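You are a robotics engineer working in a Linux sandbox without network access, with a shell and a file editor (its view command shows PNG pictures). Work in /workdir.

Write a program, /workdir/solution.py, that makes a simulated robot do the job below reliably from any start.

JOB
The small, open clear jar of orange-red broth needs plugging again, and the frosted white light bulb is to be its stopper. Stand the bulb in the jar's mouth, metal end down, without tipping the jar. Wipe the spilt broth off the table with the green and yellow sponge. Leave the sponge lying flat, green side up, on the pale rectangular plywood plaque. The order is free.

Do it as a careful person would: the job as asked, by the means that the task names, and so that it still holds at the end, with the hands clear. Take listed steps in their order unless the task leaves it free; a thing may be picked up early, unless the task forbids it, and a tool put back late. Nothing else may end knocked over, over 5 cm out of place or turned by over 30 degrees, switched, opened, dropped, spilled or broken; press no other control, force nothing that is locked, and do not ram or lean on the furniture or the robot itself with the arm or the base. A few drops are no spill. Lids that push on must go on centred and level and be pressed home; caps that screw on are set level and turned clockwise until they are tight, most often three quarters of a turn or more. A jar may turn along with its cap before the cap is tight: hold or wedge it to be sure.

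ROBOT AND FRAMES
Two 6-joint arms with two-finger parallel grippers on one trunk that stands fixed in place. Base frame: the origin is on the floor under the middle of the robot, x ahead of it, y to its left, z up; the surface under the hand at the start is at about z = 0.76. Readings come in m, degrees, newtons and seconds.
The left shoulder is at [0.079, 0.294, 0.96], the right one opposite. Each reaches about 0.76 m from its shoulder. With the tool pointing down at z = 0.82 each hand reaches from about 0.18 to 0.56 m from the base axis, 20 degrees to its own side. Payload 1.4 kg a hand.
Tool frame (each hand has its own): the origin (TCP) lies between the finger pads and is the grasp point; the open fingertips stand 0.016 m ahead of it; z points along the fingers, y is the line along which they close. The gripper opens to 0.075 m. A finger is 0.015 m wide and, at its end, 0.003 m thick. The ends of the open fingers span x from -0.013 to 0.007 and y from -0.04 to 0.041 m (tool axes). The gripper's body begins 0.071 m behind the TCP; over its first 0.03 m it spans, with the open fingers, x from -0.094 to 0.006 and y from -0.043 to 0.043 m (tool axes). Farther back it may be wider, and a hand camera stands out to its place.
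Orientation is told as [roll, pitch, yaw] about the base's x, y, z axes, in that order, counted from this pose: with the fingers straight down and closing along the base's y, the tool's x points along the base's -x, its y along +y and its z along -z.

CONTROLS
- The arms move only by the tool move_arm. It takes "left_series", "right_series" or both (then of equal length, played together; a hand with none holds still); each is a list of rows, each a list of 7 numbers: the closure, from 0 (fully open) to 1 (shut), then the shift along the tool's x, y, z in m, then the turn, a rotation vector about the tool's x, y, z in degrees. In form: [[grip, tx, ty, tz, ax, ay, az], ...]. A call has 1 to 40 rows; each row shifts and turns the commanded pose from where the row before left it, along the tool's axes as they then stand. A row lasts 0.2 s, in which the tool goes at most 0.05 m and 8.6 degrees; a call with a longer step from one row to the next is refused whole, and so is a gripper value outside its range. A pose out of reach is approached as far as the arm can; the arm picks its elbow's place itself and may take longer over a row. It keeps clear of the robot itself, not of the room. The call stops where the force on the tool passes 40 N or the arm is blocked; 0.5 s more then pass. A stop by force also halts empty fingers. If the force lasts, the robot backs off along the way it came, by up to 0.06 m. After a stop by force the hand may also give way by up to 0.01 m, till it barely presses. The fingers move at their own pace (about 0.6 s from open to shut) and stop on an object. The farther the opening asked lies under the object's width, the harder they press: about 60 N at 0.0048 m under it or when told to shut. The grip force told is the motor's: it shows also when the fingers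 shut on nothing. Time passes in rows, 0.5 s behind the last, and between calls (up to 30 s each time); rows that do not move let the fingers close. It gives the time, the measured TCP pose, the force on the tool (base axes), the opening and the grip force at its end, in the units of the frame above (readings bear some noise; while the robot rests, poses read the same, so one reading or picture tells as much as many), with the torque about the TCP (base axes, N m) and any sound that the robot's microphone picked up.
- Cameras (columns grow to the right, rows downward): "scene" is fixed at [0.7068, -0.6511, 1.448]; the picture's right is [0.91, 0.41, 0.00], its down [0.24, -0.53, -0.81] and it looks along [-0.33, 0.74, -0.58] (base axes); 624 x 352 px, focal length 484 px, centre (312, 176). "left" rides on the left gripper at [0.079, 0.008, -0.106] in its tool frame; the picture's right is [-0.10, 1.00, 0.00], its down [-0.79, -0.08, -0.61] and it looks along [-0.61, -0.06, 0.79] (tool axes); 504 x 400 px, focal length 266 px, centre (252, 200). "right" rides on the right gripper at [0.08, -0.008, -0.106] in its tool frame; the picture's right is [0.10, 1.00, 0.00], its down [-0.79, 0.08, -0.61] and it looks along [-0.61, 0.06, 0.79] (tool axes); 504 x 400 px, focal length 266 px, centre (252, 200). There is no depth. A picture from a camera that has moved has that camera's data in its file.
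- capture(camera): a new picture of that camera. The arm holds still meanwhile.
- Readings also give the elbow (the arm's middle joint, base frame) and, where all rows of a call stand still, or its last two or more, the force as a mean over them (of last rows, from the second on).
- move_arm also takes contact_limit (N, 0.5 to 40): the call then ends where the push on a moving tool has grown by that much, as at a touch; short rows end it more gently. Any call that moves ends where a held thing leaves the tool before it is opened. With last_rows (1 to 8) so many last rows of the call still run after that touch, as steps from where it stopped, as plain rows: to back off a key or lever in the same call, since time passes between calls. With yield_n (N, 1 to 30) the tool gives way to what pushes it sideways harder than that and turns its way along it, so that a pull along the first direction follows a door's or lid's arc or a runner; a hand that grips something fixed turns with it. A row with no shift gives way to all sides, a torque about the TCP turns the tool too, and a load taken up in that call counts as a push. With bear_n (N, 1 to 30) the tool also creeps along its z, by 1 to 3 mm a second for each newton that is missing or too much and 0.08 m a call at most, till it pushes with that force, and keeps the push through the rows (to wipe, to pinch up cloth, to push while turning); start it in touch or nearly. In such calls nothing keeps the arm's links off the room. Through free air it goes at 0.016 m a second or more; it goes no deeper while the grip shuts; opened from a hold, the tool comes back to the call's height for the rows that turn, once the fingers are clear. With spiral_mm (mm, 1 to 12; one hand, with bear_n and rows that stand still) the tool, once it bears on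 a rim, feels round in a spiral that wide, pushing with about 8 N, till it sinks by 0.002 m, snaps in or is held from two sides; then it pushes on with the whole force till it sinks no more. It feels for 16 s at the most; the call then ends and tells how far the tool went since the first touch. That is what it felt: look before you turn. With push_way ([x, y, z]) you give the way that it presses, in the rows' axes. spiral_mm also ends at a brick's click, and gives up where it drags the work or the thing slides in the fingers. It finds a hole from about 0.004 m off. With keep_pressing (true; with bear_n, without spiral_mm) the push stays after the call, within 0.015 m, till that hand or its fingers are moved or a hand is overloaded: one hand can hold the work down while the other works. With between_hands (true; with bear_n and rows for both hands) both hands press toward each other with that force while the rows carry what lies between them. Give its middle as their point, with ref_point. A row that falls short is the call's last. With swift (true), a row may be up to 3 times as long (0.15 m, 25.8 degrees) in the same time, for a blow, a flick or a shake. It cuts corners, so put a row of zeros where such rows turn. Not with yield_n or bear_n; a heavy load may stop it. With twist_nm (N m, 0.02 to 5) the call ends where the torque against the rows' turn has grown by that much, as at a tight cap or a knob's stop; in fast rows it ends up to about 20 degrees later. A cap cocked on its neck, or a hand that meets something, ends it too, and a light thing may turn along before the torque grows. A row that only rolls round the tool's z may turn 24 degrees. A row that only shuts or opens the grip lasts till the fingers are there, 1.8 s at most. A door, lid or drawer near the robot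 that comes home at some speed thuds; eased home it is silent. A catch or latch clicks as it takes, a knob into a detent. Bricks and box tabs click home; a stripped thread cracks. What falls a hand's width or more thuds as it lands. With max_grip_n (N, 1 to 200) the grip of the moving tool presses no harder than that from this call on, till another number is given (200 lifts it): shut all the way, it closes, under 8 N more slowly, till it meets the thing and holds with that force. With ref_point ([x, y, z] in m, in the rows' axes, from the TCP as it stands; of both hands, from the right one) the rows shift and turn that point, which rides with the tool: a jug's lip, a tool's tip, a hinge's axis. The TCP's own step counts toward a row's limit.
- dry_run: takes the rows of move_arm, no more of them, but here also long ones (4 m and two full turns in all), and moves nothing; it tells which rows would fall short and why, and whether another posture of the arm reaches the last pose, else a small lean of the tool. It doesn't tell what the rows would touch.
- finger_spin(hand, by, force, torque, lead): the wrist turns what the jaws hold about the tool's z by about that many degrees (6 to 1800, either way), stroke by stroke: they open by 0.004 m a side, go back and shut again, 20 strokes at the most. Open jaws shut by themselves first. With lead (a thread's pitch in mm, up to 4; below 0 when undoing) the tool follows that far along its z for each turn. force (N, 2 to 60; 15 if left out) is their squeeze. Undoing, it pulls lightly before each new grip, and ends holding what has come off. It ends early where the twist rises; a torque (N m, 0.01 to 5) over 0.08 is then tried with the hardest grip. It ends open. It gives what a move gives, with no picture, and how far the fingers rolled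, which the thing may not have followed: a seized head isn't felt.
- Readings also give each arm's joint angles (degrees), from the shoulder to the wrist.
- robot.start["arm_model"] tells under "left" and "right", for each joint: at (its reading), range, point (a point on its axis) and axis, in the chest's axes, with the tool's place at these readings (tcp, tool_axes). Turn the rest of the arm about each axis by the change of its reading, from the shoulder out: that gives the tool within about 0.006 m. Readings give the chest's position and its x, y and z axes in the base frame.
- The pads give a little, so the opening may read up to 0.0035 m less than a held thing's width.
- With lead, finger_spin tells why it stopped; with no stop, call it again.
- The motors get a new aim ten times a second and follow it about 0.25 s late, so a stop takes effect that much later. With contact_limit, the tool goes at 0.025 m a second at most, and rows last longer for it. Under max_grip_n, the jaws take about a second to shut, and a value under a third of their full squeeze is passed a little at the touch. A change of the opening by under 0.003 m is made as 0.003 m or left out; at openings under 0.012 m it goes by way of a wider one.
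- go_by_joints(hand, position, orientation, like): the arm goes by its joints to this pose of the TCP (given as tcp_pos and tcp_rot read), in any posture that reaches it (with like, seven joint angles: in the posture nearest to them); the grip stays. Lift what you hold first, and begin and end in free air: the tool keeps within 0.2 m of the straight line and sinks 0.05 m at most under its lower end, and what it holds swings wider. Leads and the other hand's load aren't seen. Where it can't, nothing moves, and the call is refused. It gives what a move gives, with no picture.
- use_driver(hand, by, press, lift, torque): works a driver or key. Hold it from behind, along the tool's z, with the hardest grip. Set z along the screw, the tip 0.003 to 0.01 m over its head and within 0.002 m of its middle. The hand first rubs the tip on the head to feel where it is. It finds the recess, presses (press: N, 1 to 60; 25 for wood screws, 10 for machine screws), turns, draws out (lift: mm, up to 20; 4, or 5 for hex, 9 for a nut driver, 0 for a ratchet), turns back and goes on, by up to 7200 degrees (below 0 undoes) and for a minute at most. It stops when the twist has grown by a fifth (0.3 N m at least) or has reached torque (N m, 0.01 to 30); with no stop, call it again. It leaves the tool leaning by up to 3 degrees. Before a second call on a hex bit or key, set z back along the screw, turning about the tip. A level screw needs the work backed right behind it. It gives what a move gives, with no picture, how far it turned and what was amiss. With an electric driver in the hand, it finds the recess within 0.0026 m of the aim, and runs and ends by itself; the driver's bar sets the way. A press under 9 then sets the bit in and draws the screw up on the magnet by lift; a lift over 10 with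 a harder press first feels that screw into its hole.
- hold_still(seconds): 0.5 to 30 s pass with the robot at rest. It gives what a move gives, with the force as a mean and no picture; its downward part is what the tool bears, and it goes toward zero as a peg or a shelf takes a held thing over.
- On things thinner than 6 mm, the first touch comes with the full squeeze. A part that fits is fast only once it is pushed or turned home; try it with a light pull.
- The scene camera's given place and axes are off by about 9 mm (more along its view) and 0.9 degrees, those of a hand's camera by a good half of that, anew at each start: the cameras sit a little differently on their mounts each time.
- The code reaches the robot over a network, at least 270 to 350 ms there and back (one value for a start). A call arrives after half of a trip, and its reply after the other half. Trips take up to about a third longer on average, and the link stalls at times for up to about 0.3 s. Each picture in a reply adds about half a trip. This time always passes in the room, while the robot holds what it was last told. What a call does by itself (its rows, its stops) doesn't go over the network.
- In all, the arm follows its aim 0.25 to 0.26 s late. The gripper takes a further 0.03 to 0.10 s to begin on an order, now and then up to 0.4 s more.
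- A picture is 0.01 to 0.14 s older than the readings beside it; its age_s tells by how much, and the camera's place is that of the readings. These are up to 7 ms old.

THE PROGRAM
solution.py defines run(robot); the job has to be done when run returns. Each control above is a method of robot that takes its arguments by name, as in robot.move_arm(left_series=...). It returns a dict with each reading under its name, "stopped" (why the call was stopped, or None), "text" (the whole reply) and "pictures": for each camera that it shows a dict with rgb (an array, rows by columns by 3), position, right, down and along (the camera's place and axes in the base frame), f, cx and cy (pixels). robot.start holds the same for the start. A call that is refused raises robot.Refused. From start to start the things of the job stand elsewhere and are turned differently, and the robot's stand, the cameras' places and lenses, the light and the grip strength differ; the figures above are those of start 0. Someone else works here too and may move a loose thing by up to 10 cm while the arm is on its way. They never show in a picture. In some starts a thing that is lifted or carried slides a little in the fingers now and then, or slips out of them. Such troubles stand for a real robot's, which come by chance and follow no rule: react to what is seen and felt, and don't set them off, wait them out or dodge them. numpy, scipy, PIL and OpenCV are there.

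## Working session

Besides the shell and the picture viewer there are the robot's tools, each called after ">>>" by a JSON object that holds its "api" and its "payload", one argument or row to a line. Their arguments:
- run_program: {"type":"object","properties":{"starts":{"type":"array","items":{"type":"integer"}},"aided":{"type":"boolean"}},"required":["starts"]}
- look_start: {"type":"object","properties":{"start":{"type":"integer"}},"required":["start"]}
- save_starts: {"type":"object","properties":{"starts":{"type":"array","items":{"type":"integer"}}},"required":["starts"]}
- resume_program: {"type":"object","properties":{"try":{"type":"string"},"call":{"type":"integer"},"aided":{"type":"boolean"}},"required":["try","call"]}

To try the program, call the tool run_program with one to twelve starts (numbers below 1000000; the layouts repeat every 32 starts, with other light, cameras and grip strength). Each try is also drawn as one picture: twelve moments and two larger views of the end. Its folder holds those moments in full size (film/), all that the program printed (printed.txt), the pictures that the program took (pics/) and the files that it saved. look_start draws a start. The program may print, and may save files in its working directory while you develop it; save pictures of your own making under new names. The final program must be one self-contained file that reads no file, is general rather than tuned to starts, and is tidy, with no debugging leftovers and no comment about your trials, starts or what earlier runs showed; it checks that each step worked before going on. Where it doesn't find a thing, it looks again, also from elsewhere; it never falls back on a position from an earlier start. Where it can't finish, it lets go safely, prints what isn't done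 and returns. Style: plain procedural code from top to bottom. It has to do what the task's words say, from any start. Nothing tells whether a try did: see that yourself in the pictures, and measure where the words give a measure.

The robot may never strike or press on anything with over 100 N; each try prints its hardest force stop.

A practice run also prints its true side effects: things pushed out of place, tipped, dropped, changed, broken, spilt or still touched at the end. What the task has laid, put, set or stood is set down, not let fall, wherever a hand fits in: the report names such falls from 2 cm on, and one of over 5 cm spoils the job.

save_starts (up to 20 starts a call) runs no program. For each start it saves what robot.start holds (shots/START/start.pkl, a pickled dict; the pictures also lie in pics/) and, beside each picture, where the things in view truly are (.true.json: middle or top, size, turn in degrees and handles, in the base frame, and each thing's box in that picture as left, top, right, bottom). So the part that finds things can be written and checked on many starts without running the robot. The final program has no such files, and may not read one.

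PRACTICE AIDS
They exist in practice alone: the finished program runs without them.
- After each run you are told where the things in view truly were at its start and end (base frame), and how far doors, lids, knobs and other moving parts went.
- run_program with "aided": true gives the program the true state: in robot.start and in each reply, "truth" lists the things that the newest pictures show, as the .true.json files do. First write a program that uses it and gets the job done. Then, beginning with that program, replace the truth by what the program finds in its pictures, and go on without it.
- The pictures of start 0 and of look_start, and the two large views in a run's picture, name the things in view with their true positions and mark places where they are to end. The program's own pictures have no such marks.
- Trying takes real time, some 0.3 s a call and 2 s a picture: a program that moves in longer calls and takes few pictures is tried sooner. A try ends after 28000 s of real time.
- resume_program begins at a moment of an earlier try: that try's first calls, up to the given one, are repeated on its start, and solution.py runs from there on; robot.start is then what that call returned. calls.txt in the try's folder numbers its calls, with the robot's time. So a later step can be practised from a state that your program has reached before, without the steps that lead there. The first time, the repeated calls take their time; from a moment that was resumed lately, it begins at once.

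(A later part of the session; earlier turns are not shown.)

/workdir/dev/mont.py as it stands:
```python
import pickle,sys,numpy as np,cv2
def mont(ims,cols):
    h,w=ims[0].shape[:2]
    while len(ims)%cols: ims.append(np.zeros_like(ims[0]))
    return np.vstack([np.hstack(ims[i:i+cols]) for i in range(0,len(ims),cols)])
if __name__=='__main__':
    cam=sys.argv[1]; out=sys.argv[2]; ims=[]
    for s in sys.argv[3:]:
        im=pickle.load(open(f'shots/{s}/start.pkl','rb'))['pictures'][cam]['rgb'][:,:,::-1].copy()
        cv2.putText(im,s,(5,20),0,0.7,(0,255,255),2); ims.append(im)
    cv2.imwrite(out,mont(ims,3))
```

View /workdir/dev/m1.png

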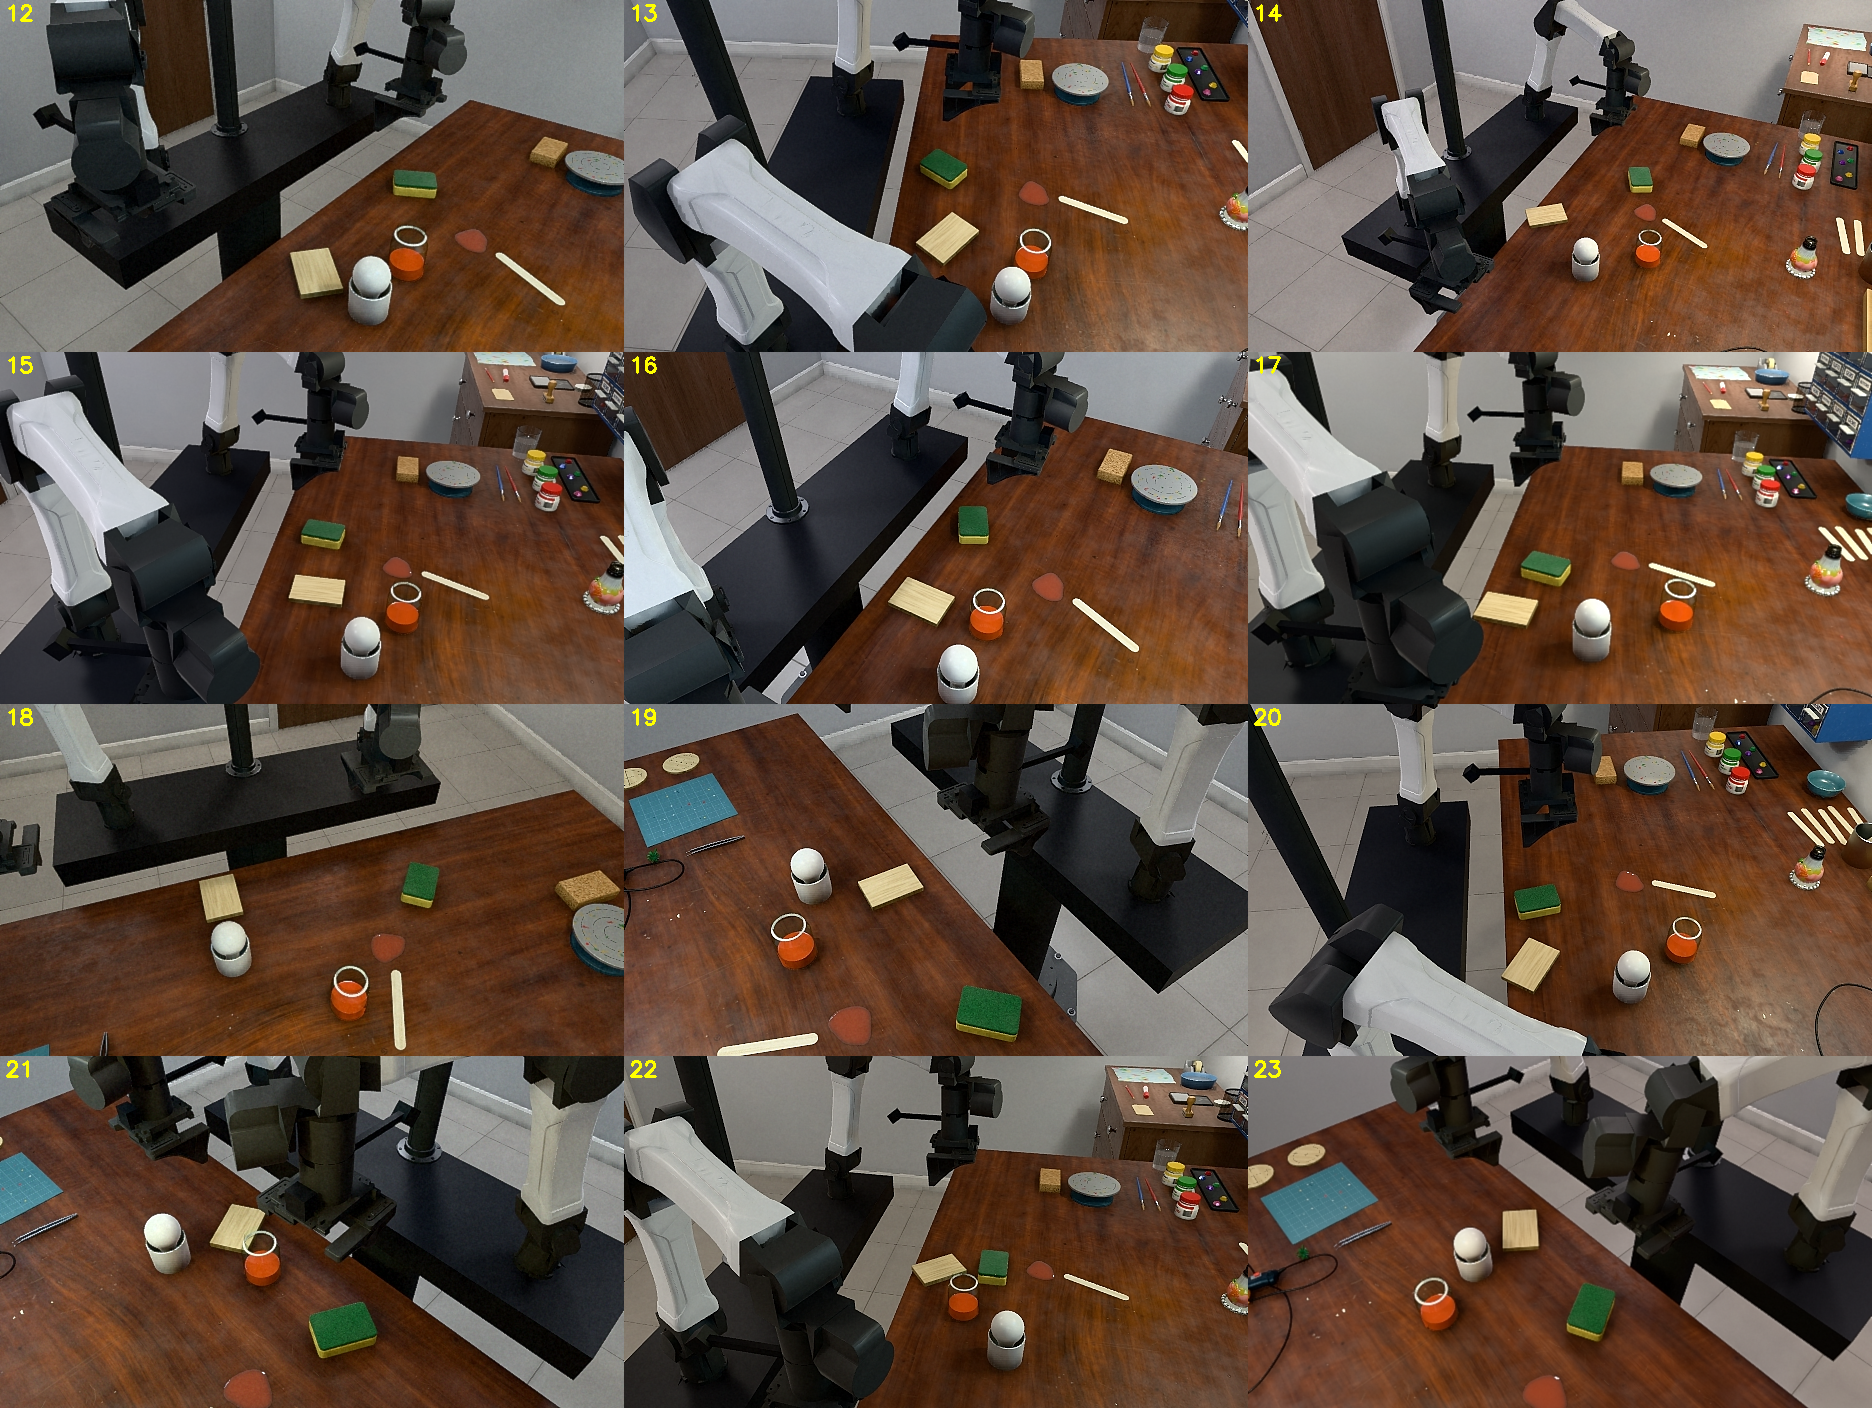

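View /workdir/dev/m2.png

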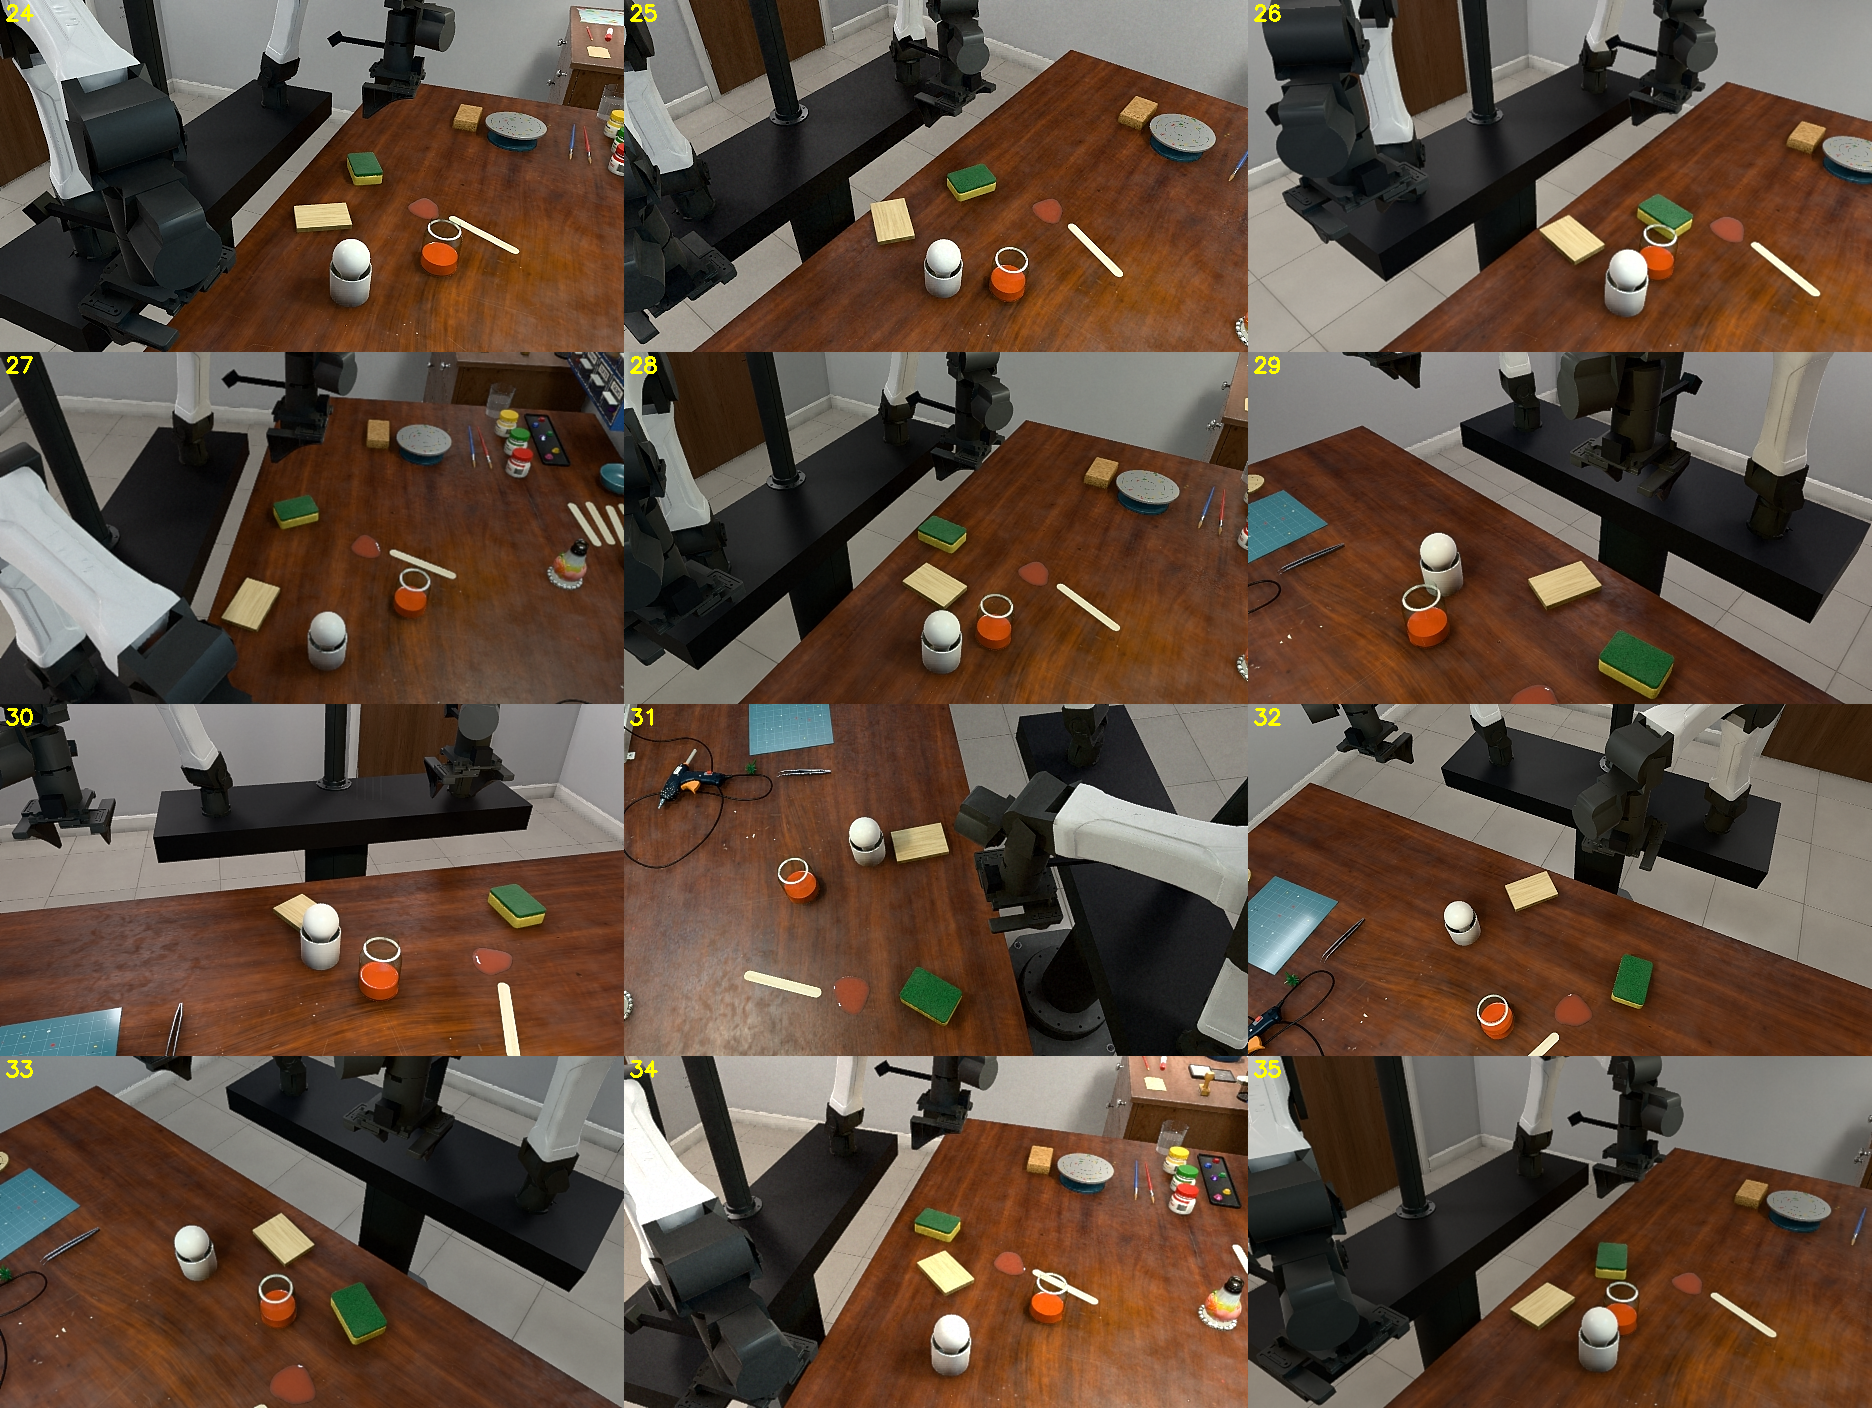

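```bash
cd /workdir; python3 dev/mont.py left dev/m1.png 0 1 2 3 4 5 6 7 8 ; python3 - <<'E'
import pickle,cv2,numpy as np
ims=[]
for s,(x,y) in [(8,(200,150)),(30,(260,170)),(6,(110,170)),(29,(130,150))]:
    im=pickle.load(open(f'shots/{s}/start.pkl','rb'))['pictures']['scene']['rgb'][:,:,::-1]
    ims.append(cv2.resize(im[y:y+180,x:x+280],None,fx=3.3,fy=3.3,interpolation=cv2.INTER_CUBIC))
cv2.imwrite('dev/m2.png',np.vstack([np.hstack(ims[:2]),np.hstack(ims[2:])]))
E
```

```text
(no output)
```

View /workdir/dev/m1.png

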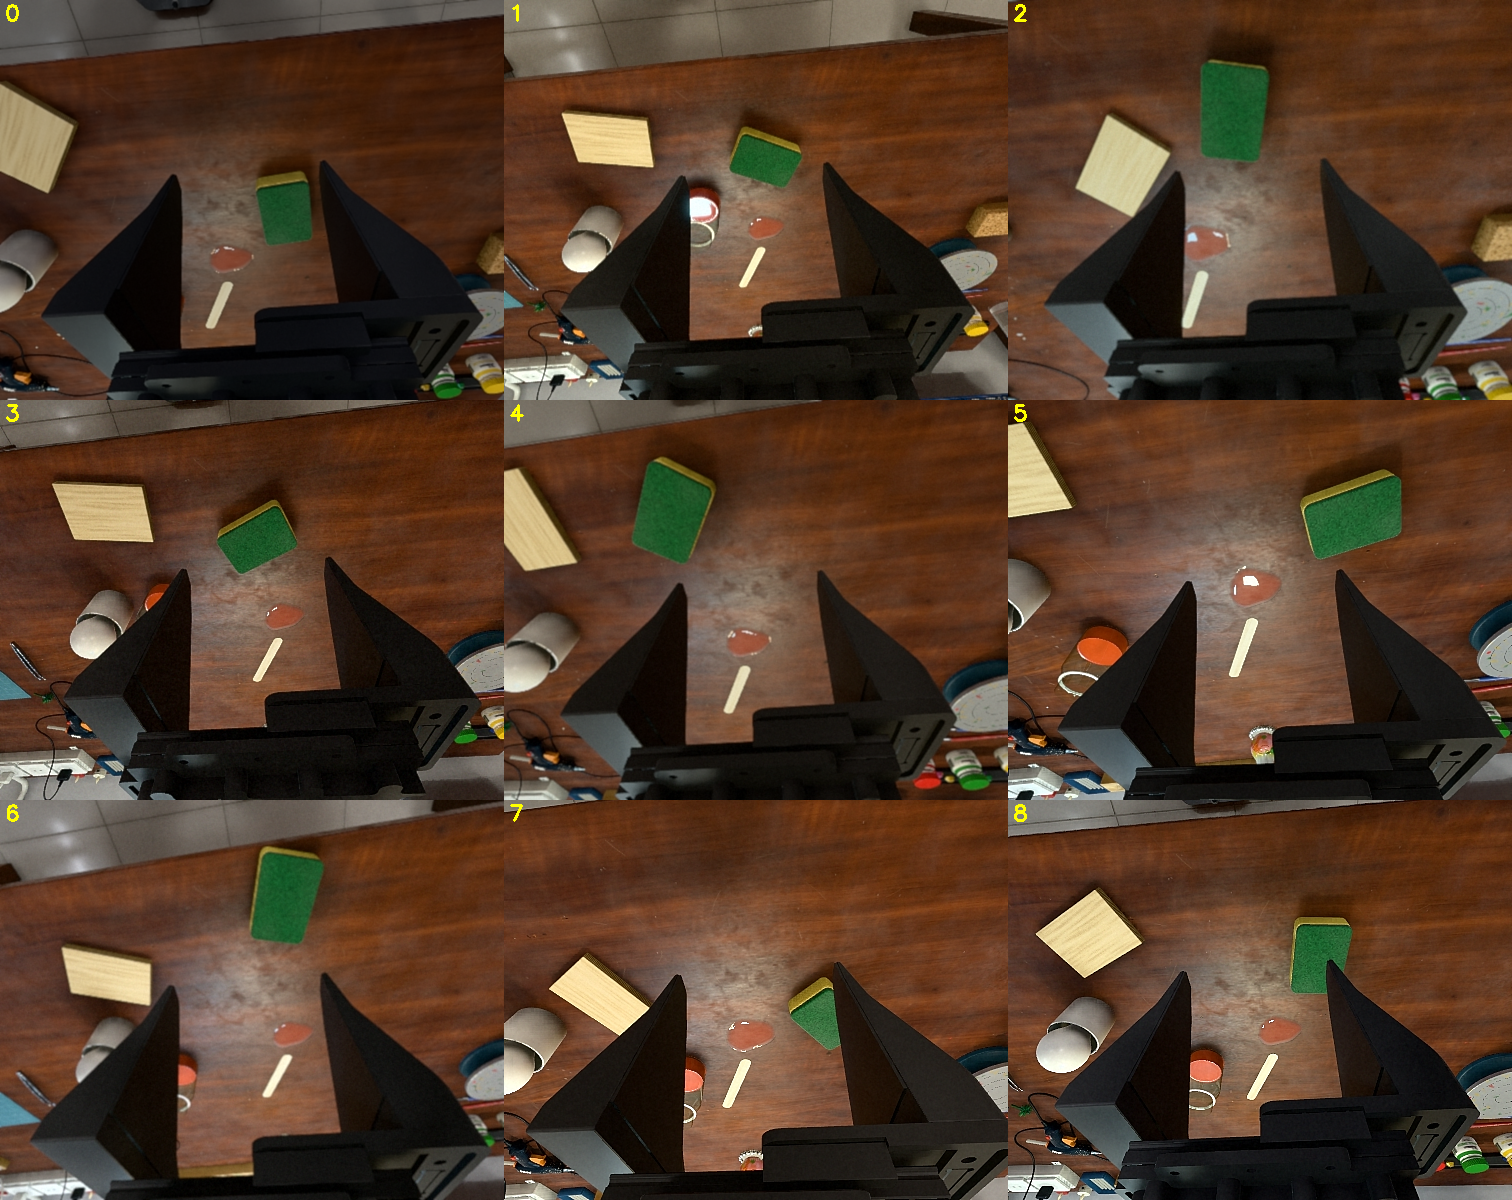

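View /workdir/dev/m2.png

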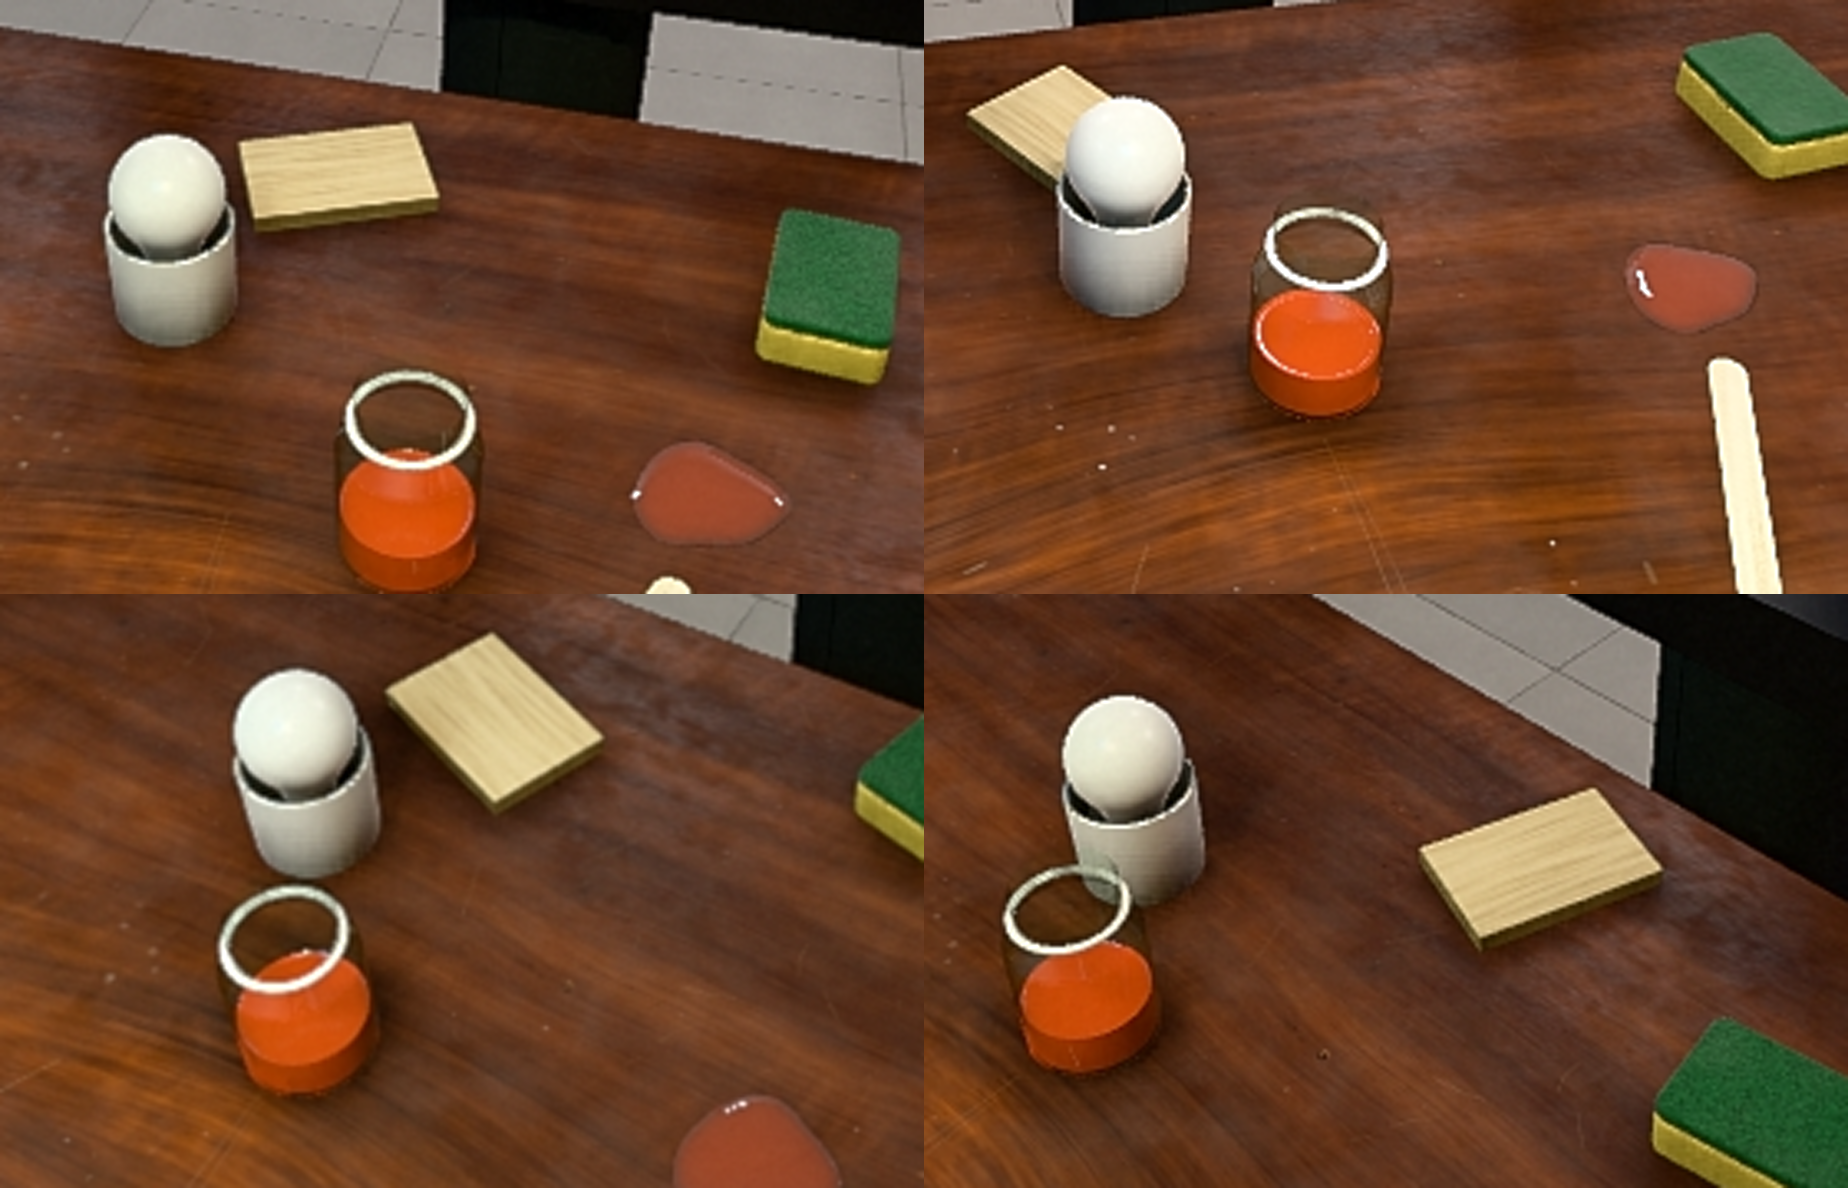

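```bash
cd /workdir; cat > dev/kin0.py <<'E'
import pickle,json,numpy as np
np.set_printoptions(precision=4,suppress=True,linewidth=160)
sizes={}
for s in range(40):
    for c in ['scene','left','right']:
        for t in json.load(open(f'shots/{s}/pics/000_{c}.true.json'))['things']:
            if 'size' in t: sizes.setdefault(t['name'],set()).add(tuple(t['size']))
            if 'corners' in t: sizes.setdefault(t['name'],set()).add((t['top_z'],))
for k,v in sizes.items(): print(k,v)
for s in [0,1,2,3]:
    st=pickle.load(open(f'shots/{s}/start.pkl','rb'))
    for h in ['left','right']:
        m=st['arm_model'][h]; P=np.array(m['point']);A=np.array(m['axis']); R=np.array(m['tool_axes']).T; t=np.array(m['tcp'])
        # wrist centre
        M=np.stack([A[5],-A[6]],1); u=np.linalg.lstsq(M,P[6]-P[5],rcond=None)[0]; W=P[5]+u[0]*A[5]
        print(h,'L1',np.linalg.norm(P[3]-P[1]).round(4),'L2',np.linalg.norm(P[4]-P[3]).round(4),'L3',np.linalg.norm(W-P[4]).round(4),'tcp-W',R.T@(t-W),'gap',np.linalg.norm(W-P[6]-u[1]*A[6]).round(4), 'dtcp',t+st['chest position']-np.array(st[h+'_tcp_pos']))
        p=st['pictures'][h]
        from scipy.spatial.transform import Rotation as Ro
        Rt=Ro.from_euler('xyz',st[h+'_tcp_rot'],degrees=True).as_matrix()@np.diag([-1,1,-1])
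        print('   cam',Rt.T@(p['position']-st[h+'_tcp_pos']),Rt.T@p['along'],Rt.T@p['right'],p['f'],p['cx'],p['cy'])
for s in range(32):
    T={}
    for c in ['scene','left','right']:
        for t in json.load(open(f'shots/{s}/pics/000_{c}.true.json'))['things']:
            if 'centre' in t: T[t['name']]=np.array(t['centre'][:2])
    L=np.array([.06,.3]);Rr=np.array([.06,-.3]);n=np.linalg.norm
    j=T.get('bead jar',np.array([0,0]));b=T['frosted bulb'];sp=b+[.07,.3]
    print(s,'R: bulb %.2f jar %.3f | L: bulb %.2f jar %.3f | L: sponge %.2f spill %.2f plaque %.2f| jar-bulb %.3f jar-spill %.3f jar-plq %.3f cup-plq %.3f jar-sponge %.3f'%(n(b-Rr),n(j-Rr),n(b-L),n(j-L),n(T['sponge']-L),n(sp-L),n(T['plywood plaque']-L),n(j-b),n(j-sp),n(j-T['plywood plaque']),n(b-T['plywood plaque']),n(j-T['sponge'])))
E
python3 dev/kin0.py
```

```text
frosted bulb {(0.06, 0.06, 0.106)}
bead jar {(0.066, 0.066, 0.098), (0.045, 0.045)}
sponge {(0.792,)}
plywood plaque {(0.11, 0.075, 0.012), (0.06, 0.06)}
tweezers {(0.011, 0.124, 0.008)}
white mixing cup {(0.068, 0.066, 0.06)}
wide craft stick {(0.15, 0.018, 0.002)}
hard rubber glue board {(0.2, 0.2, 0.003)}
plywood disc {(0.09, 0.09, 0.006)}
plastic grass tuft {(0.049, 0.025, 0.022)}
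left L1 0.2639 L2 0.2523 L3 0.074 tcp-W [ 0.0439 -0.      0.1663] gap 0.0001 dtcp [ 0.0001  0.0004 -0.0001]
   cam [ 0.0787  0.0079 -0.1062] [-0.6086 -0.0598  0.7913] [-0.0987  0.9951 -0.0008] 266.4 252.0 200.0
right L1 0.264 L2 0.2523 L3 0.0741 tcp-W [ 0.044  -0.      0.1663] gap 0.0001 dtcp [-0.0001  0.0003  0.    ]
   cam [ 0.0797 -0.0078 -0.1065] [-0.6093  0.059   0.7908] [ 0.0964  0.9953 -0.    ] 266.4 252.0 200.0
left L1 0.264 L2 0.2523 L3 0.0739 tcp-W [ 0.044  -0.0001  0.1664] gap 0.0 dtcp [0.0001 0.0002 0.    ]
   cam [ 0.0789  0.0083 -0.106 ] [-0.6094 -0.0582  0.7907] [-0.0976  0.9953 -0.0018] 266.4 252.0 200.0
right L1 0.264 L2 0.2522 L3 0.074 tcp-W [0.044  0.     0.1663] gap 0.0 dtcp [-0.0001  0.0002  0.    ]
   cam [ 0.0794 -0.0078 -0.1063] [-0.6088  0.0604  0.7909] [ 0.0974  0.9953 -0.001 ] 266.4 252.0 200.0
left L1 0.264 L2 0.2523 L3 0.074 tcp-W [0.044  0.0001 0.1663] gap 0.0 dtcp [0.     0.0002 0.0002]
   cam [ 0.0796  0.007  -0.1062] [-0.6093 -0.0599  0.7906] [-0.098   0.9952 -0.0001] 266.4 252.0 200.0
right L1 0.264 L2 0.2523 L3 0.074 tcp-W [0.044  0.0001 0.1663] gap 0.0001 dtcp [0.0002 0.0002 0.0003]
   cam [ 0.0792 -0.0079 -0.1064] [-0.6102  0.0598  0.7901] [0.0982 0.9951 0.0006] 266.4 252.0 200.0
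left L1 0.264 L2 0.2522 L3 0.074 tcp-W [0.0441 0.     0.1663] gap 0.0 dtcp [ 0.      0.     -0.0003]
   cam [ 0.0788  0.0077 -0.1059] [-0.6078 -0.0593  0.7918] [-0.0969  0.9953  0.0002] 266.4 252.0 200.0
right L1 0.264 L2 0.2522 L3 0.0741 tcp-W [ 0.044  -0.0001  0.1663] gap 0.0001 dtcp [ 0.0001  0.0001 -0.0002]
   cam [ 0.0795 -0.0077 -0.1062] [-0.6073  0.0589  0.7923] [0.0987 0.9951 0.0015] 266.4 252.0 200.0
0 R: bulb 0.50 jar 0.694 | L: bulb 0.64 jar 0.671 | L: sponge 0.43 spill 0.56 plaque 0.47| jar-bulb 0.219 jar-spill 0.153 jar-plq 0.315 cup-plq 0.182 jar-sponge 0.283
1 R: bulb 0.50 jar 0.565 | L: bulb 0.64 jar 0.515 | L: sponge 0.39 spill 0.56 plaque 0.48| jar-bulb 0.186 jar-spill 0.147 jar-plq 0.166 cup-plq 0.172 jar-sponge 0.142
2 R: bulb 0.43 jar 0.636 | L: bulb 0.65 jar 0.658 | L: sponge 0.32 spill 0.53 plaque 0.45| jar-bulb 0.226 jar-spill 0.157 jar-plq 0.227 cup-plq 0.227 jar-sponge 0.340
3 R: bulb 0.47 jar 0.515 | L: bulb 0.57 jar 0.507 | L: sponge 0.34 spill 0.50 plaque 0.42| jar-bulb 0.097 jar-spill 0.217 jar-plq 0.156 cup-plq 0.169 jar-sponge 0.189
4 R: bulb 0.50 jar 0.619 | L: bulb 0.64 jar 0.649 | L: sponge 0.37 spill 0.56 plaque 0.49| jar-bulb 0.139 jar-spill 0.193 jar-plq 0.257 cup-plq 0.174 jar-sponge 0.280
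5 R: bulb 0.40 jar 0.534 | L: bulb 0.57 jar 0.625 | L: sponge 0.34 spill 0.46 plaque 0.45| jar-bulb 0.131 jar-spill 0.253 jar-plq 0.238 cup-plq 0.135 jar-sponge 0.388
6 R: bulb 0.50 jar 0.622 | L: bulb 0.64 jar 0.681 | L: sponge 0.32 spill 0.56 plaque 0.54| jar-bulb 0.130 jar-spill 0.227 jar-plq 0.218 cup-plq 0.117 jar-sponge 0.361
7 R: bulb 0.47 jar 0.667 | L: bulb 0.57 jar 0.582 | L: sponge 0.44 spill 0.50 plaque 0.47| jar-bulb 0.217 jar-spill 0.132 jar-plq 0.171 cup-plq 0.120 jar-sponge 0.248
8 R: bulb 0.45 jar 0.629 | L: bulb 0.61 jar 0.612 | L: sponge 0.35 spill 0.51 plaque 0.48| jar-bulb 0.199 jar-spill 0.153 jar-plq 0.269 cup-plq 0.139 jar-sponge 0.280
9 R: bulb 0.47 jar 0.586 | L: bulb 0.57 jar 0.575 | L: sponge 0.32 spill 0.50 plaque 0.37| jar-bulb 0.127 jar-spill 0.199 jar-plq 0.207 cup-plq 0.211 jar-sponge 0.290
10 R: bulb 0.50 jar 0.620 | L: bulb 0.64 jar 0.631 | L: sponge 0.40 spill 0.56 plaque 0.50| jar-bulb 0.150 jar-spill 0.172 jar-plq 0.266 cup-plq 0.178 jar-sponge 0.238
11 R: bulb 0.47 jar 0.600 | L: bulb 0.57 jar 0.592 | L: sponge 0.35 spill 0.50 plaque 0.38| jar-bulb 0.136 jar-spill 0.204 jar-plq 0.214 cup-plq 0.219 jar-sponge 0.324
12 R: bulb 0.43 jar 0.482 | L: bulb 0.65 jar 0.556 | L: sponge 0.32 spill 0.53 plaque 0.56| jar-bulb 0.126 jar-spill 0.188 jar-plq 0.166 cup-plq 0.123 jar-sponge 0.282
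13 R: bulb 0.40 jar 0.485 | L: bulb 0.57 jar 0.538 | L: sponge 0.25 spill 0.46 plaque 0.38| jar-bulb 0.104 jar-spill 0.207 jar-plq 0.172 cup-plq 0.191 jar-sponge 0.309
14 R: bulb 0.43 jar 0.588 | L: bulb 0.65 jar 0.666 | L: sponge 0.42 spill 0.53 plaque 0.41| jar-bulb 0.167 jar-spill 0.199 jar-plq 0.319 cup-plq 0.239 jar-sponge 0.332
15 R: bulb 0.43 jar 0.543 | L: bulb 0.65 jar 0.616 | L: sponge 0.32 spill 0.53 plaque 0.44| jar-bulb 0.140 jar-spill 0.180 jar-plq 0.186 cup-plq 0.205 jar-sponge 0.315
16 R: bulb 0.40 jar 0.467 | L: bulb 0.57 jar 0.471 | L: sponge 0.23 spill 0.46 plaque 0.38| jar-bulb 0.137 jar-spill 0.182 jar-plq 0.137 cup-plq 0.196 jar-sponge 0.270
17 R: bulb 0.45 jar 0.633 | L: bulb 0.61 jar 0.672 | L: sponge 0.38 spill 0.51 plaque 0.43| jar-bulb 0.185 jar-spill 0.221 jar-plq 0.333 cup-plq 0.193 jar-sponge 0.298
18 R: bulb 0.40 jar 0.616 | L: bulb 0.57 jar 0.584 | L: sponge 0.32 spill 0.46 plaque 0.48| jar-bulb 0.228 jar-spill 0.150 jar-plq 0.352 cup-plq 0.162 jar-sponge 0.318
19 R: bulb 0.51 jar 0.644 | L: bulb 0.61 jar 0.614 | L: sponge 0.34 spill 0.55 plaque 0.47| jar-bulb 0.147 jar-spill 0.178 jar-plq 0.220 cup-plq 0.149 jar-sponge 0.347
20 R: bulb 0.47 jar 0.615 | L: bulb 0.57 jar 0.628 | L: sponge 0.30 spill 0.50 plaque 0.39| jar-bulb 0.146 jar-spill 0.229 jar-plq 0.313 cup-plq 0.203 jar-sponge 0.329
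21 R: bulb 0.39 jar 0.370 | L: bulb 0.61 jar 0.442 | L: sponge 0.31 spill 0.48 plaque 0.52| jar-bulb 0.172 jar-spill 0.231 jar-plq 0.120 cup-plq 0.139 jar-sponge 0.185
22 R: bulb 0.51 jar 0.491 | L: bulb 0.61 jar 0.465 | L: sponge 0.44 spill 0.55 plaque 0.33| jar-bulb 0.148 jar-spill 0.253 jar-plq 0.151 cup-plq 0.298 jar-sponge 0.157
23 R: bulb 0.45 jar 0.572 | L: bulb 0.61 jar 0.660 | L: sponge 0.38 spill 0.51 plaque 0.55| jar-bulb 0.122 jar-spill 0.254 jar-plq 0.254 cup-plq 0.134 jar-sponge 0.280
24 R: bulb 0.40 jar 0.571 | L: bulb 0.57 jar 0.582 | L: sponge 0.28 spill 0.46 plaque 0.37| jar-bulb 0.178 jar-spill 0.178 jar-plq 0.247 cup-plq 0.208 jar-sponge 0.326
25 R: bulb 0.47 jar 0.587 | L: bulb 0.57 jar 0.610 | L: sponge 0.34 spill 0.50 plaque 0.41| jar-bulb 0.118 jar-spill 0.235 jar-plq 0.274 cup-plq 0.185 jar-sponge 0.274
26 R: bulb 0.43 jar 0.471 | L: bulb 0.65 jar 0.573 | L: sponge 0.45 spill 0.53 plaque 0.50| jar-bulb 0.101 jar-spill 0.211 jar-plq 0.167 cup-plq 0.174 jar-sponge 0.137
27 R: bulb 0.40 jar 0.598 | L: bulb 0.57 jar 0.606 | L: sponge 0.27 spill 0.46 plaque 0.40| jar-bulb 0.201 jar-spill 0.187 jar-plq 0.314 cup-plq 0.186 jar-sponge 0.357
28 R: bulb 0.43 jar 0.518 | L: bulb 0.65 jar 0.622 | L: sponge 0.32 spill 0.53 plaque 0.47| jar-bulb 0.107 jar-spill 0.209 jar-plq 0.167 cup-plq 0.178 jar-sponge 0.297
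29 R: bulb 0.47 jar 0.579 | L: bulb 0.57 jar 0.596 | L: sponge 0.34 spill 0.50 plaque 0.36| jar-bulb 0.113 jar-spill 0.226 jar-plq 0.244 cup-plq 0.216 jar-sponge 0.330
30 R: bulb 0.45 jar 0.559 | L: bulb 0.61 jar 0.622 | L: sponge 0.36 spill 0.51 plaque 0.54| jar-bulb 0.116 jar-spill 0.223 jar-plq 0.218 cup-plq 0.115 jar-sponge 0.355
31 R: bulb 0.48 jar 0.306 | L: bulb 0.68 jar 0.306 | L: sponge 0.42 spill 0.57 plaque 0.62| jar-bulb 0.563 jar-spill 0.610 jar-plq 0.467 cup-plq 0.107 jar-sponge 0.468
```

```bash
cd /workdir; cat > solution.py <<'E'
import pickle
import numpy as np
from scipy.spatial.transform import Rotation
np.set_printoptions(precision=4,suppress=True,linewidth=160)
DOWN=np.diag([-1.,1,-1])
LOG=[]
def rot(yaw,tilt):
    return Rotation.from_euler('xyz',[0,-tilt,yaw],degrees=True).as_matrix()@DOWN
def pose(r,h):
    return np.array(r[h+'_tcp_pos']),Rotation.from_euler('xyz',r[h+'_tcp_rot'],degrees=True).as_matrix()@DOWN
def rows(p0,R0,p1,R1,g,step=0.03,turn=7):
    rv=Rotation.from_matrix(R0.T@R1).as_rotvec()
    n=int(max(1,np.ceil(np.linalg.norm(p1-p0)/step),np.ceil(np.degrees(np.linalg.norm(rv))/turn)))
    out=[];R=R0
    for i in range(n):
        out.append([g,*(R.T@(p1-p0)/n),*np.degrees(rv/n)])
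        R=R@Rotation.from_rotvec(rv/n).as_matrix()
    return [[float(x) for x in r] for r in out]
def run(robot):
    print(robot.start['truth'])
    cmd={h:pose(robot.start,h) for h in ('left','right')}
    LOG.append(('start',robot.start))
    def go(h,p,R,g=0,**k):
        p=np.array(p,float)
        r=robot.move_arm(**{h+'_series':rows(*cmd[h],p,R,g)},**k)
        cmd[h]=(p,R); q,Q=pose(r,h)
        print(h,'cmd',p,'err',q-p,'rot err',np.degrees(Rotation.from_matrix(Q@R.T).as_rotvec()).round(1),'F',r[h+'_ft_force'],r['stopped'],list(r['pictures']),r['time'],r[h+'_gripper_width'])
        LOG.append(('move',r)); return r
    def cap(c):
        r=robot.capture(camera=c); LOG.append(('cap',r)); return r
    r=go('left',*cmd['left']); print(r['text']); print(r.keys())
    for i in range(2): go('left',*cmd['left'])
    r=cap('left'); print(r['text'],r.keys())
    for p,y,t in [((.30,.15,1.0),0,0),((.30,.05,1.0),-20,0),((.40,.10,.98),-20,0),((.30,.15,1.0),0,0),((.36,.16,.96),-20,20),((.45,.10,.96),-30,30),((.45,.2,.92),0,20),((.35,.25,1.0),0,0)]:
        go('left',p,rot(y,t)); cap('left')
    go('left',*cmd['left'],g=0.5); cap('left')
    go('left',*cmd['left'],g=1); cap('left')
    go('left',*cmd['left'],g=0); cap('left')
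    for p,y,t in [((.32,-.25,1.0),20,0),((.40,-.18,.98),20,0),((.42,-.18,.95),20,30),((.44,-.17,.93),20,45),((.44,-.17,.92),20,60),((.5,-.08,.98),30,45),((.58,-.02,.97),30,60)]:
        go('right',p,rot(y,t)); cap('right'); cap('scene')
    pickle.dump(LOG,open('log.pkl','wb'))
E
```

```text
(no output)
```

>>> {"api": "run_program", "payload": {
  "starts": [0],
  "aided": true
}}

```text
start 0: the program ran to its end; ended at 46 s after 47 calls; force stops 0; side effects: sponge was laid on the spill, not wiped over it; picture: runs/003_start0/film.png
truly, at the start (base frame, m): frosted bulb middle [0.53, -0.14, 0.817], turned -90.0 degrees; bead jar top [0.673, 0.026, 0.764], turned 81.0 degrees; sponge middle [0.488, 0.24, 0.776]; plywood plaque top [0.369, -0.055, 0.772], turned 50.0 degrees; plywood plaque middle [0.369, -0.055, 0.766], turned 138.0 degrees; bead jar middle [0.673, 0.026, 0.809], turned 81.0 degrees; tweezers arm middle [0.651, -0.385, 0.764], turned to -0.0 degrees (shut 0.0, open 4.0); tweezers middle [0.661, -0.377, 0.764], turned -90.0 degrees; white mixing cup middle [0.53, -0.14, 0.79], turned -90.0 degrees; wide craft stick middle [0.714, 0.113, 0.761], turned -23.0 degrees
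truly, at the end (base frame, m): frosted bulb middle [0.53, -0.14, 0.817], turned -90.0 degrees; bead jar top [0.673, 0.026, 0.764], turned 81.0 degrees; sponge middle [0.488, 0.24, 0.776]; plywood plaque top [0.369, -0.055, 0.772], turned 50.0 degrees; bead jar middle [0.673, 0.026, 0.809], turned 81.0 degrees; white mixing cup middle [0.53, -0.14, 0.79], turned -90.0 degrees; wide craft stick middle [0.714, 0.113, 0.761], turned -23.0 degrees; plywood plaque middle [0.369, -0.055, 0.766], turned 138.0 degrees
truly, parts that move: tweezers arm turns from 0 (shut) to 4 (open) degrees: -0 at the start, -0 to -0 on the way, -0 at the end
uth', 'pictures'])
left cmd [0.3417 0.1983 0.9561] err [0.     0.0002 0.    ] rot err [0. 0. 0.] F [-0.9, 0.5, 0.4] None [] 1.9 0.0749
left cmd [0.3417 0.1983 0.9561] err [0.     0.0002 0.    ] rot err [0. 0. 0.] F [-0.6, 0.2, 0.6] None [] 3.0 0.0749
taken dict_keys(['stopped', 'text', 'taken', 'truth', 'pictures'])
left cmd [0.3  0.15 1.  ] err [-0.0012  0.002  -0.0062] rot err [ 0.1  0.7 -0.1] F [1.5, 0.6, -3.4] None [] 4.9 0.0749
left cmd [0.3  0.05 1.  ] err [-0.0003 -0.0012 -0.0003] rot err [-0.7 -0.4  0.5] F [-5.3, 5.2, -2.1] None [] 7.0 0.0749
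left cmd [0.4  0.1  0.98] err [ 0.0015 -0.0094 -0.0003] rot err [-2.3 -3.6  0.1] F [-7.2, 3.1, -4.2] None [] 9.2 0.0749
left cmd [0.3  0.15 1.  ] err [-0.0087 -0.0031 -0.0001] rot err [ 0.1  0.4 -0.5] F [4.3, -3.2, 2.9] None [] 11.4 0.0749
left cmd [0.36 0.16 0.96] err [-0.0086 -0.0075 -0.0007] rot err [0.  0.1 0.1] F [6.2, -2.8, 2.6] None [] 13.7 0.0749
left cmd [0.45 0.1  0.96] err [-0.0116 -0.0019  0.0031] rot err [-0.1 -0.4  0.8] F [-7.3, 4.9, -2.5] None [] 16.0 0.0749
left cmd [0.45 0.2  0.92] err [-0.0077 -0.007   0.0046] rot err [-0.7 -1.4 -0.4] F [-0.8, -0.3, 0.7] None [] 18.3 0.0749
left cmd [0.35 0.25 1.  ] err [-0.0105 -0.0038 -0.0061] rot err [0.2 0.1 0.2] F [-0.9, -0.1, -2.3] None [] 20.7 0.0749
left cmd [0.35 0.25 1.  ] err [-0.0109 -0.0037 -0.0059] rot err [0.2 0.2 0.2] F [-0.4, -0.2, -2.5] None [] 22.4 0.038
left cmd [0.35 0.25 1.  ] err [-0.0108 -0.0037 -0.0058] rot err [0.2 0.2 0.2] F [0.6, -1.3, -1.5] None [] 24.1 0.0
left cmd [0.35 0.25 1.  ] err [-0.0107 -0.0037 -0.0056] rot err [0.2 0.2 0.2] F [-0.1, -0.5, -2.3] None [] 26.2 0.0746
right cmd [ 0.32 -0.25  1.  ] err [-0.0014 -0.0012 -0.0026] rot err [ 0.3 -0.2  0. ] F [-6.3, -2.1, -3.2] None [] 28.9 0.0749
right cmd [ 0.4  -0.18  0.98] err [ 0.0007 -0.0036  0.0006] rot err [ 0.5 -0.4 -0.1] F [-7.6, -3.9, -3.8] None [] 31.5 0.0749
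right cmd [ 0.42 -0.18  0.95] err [ 0.0012 -0.0017 -0.003 ] rot err [-0.3  0.6 -0.2] F [4.5, 1.3, 1.4] None [] 34.2 0.0749
right cmd [ 0.44 -0.17  0.93] err [ 0.0006 -0.0014 -0.0024] rot err [-0.4  0.5 -0.1] F [5.4, 0.7, 0.6] None [] 36.7 0.0749
right cmd [ 0.44 -0.17  0.92] err [-0.0002 -0.0005 -0.0027] rot err [-0.3  0.5  0. ] F [3.3, 1.9, -0.1] None [] 39.1 0.0749
right cmd [ 0.5  -0.08  0.98] err [-0.0008  0.0009  0.0009] rot err [ 0.2 -0.4 -0.6] F [-6.9, -4.4, -3.3] None [] 42.0 0.0749
right cmd [ 0.58 -0.02  0.97] err [ 0.0001 -0.0049  0.001 ] rot err [-0.3 -0.1 -0.1] F [-2.2, -1.3, 1.7] None [] 44.6 0.0749
```

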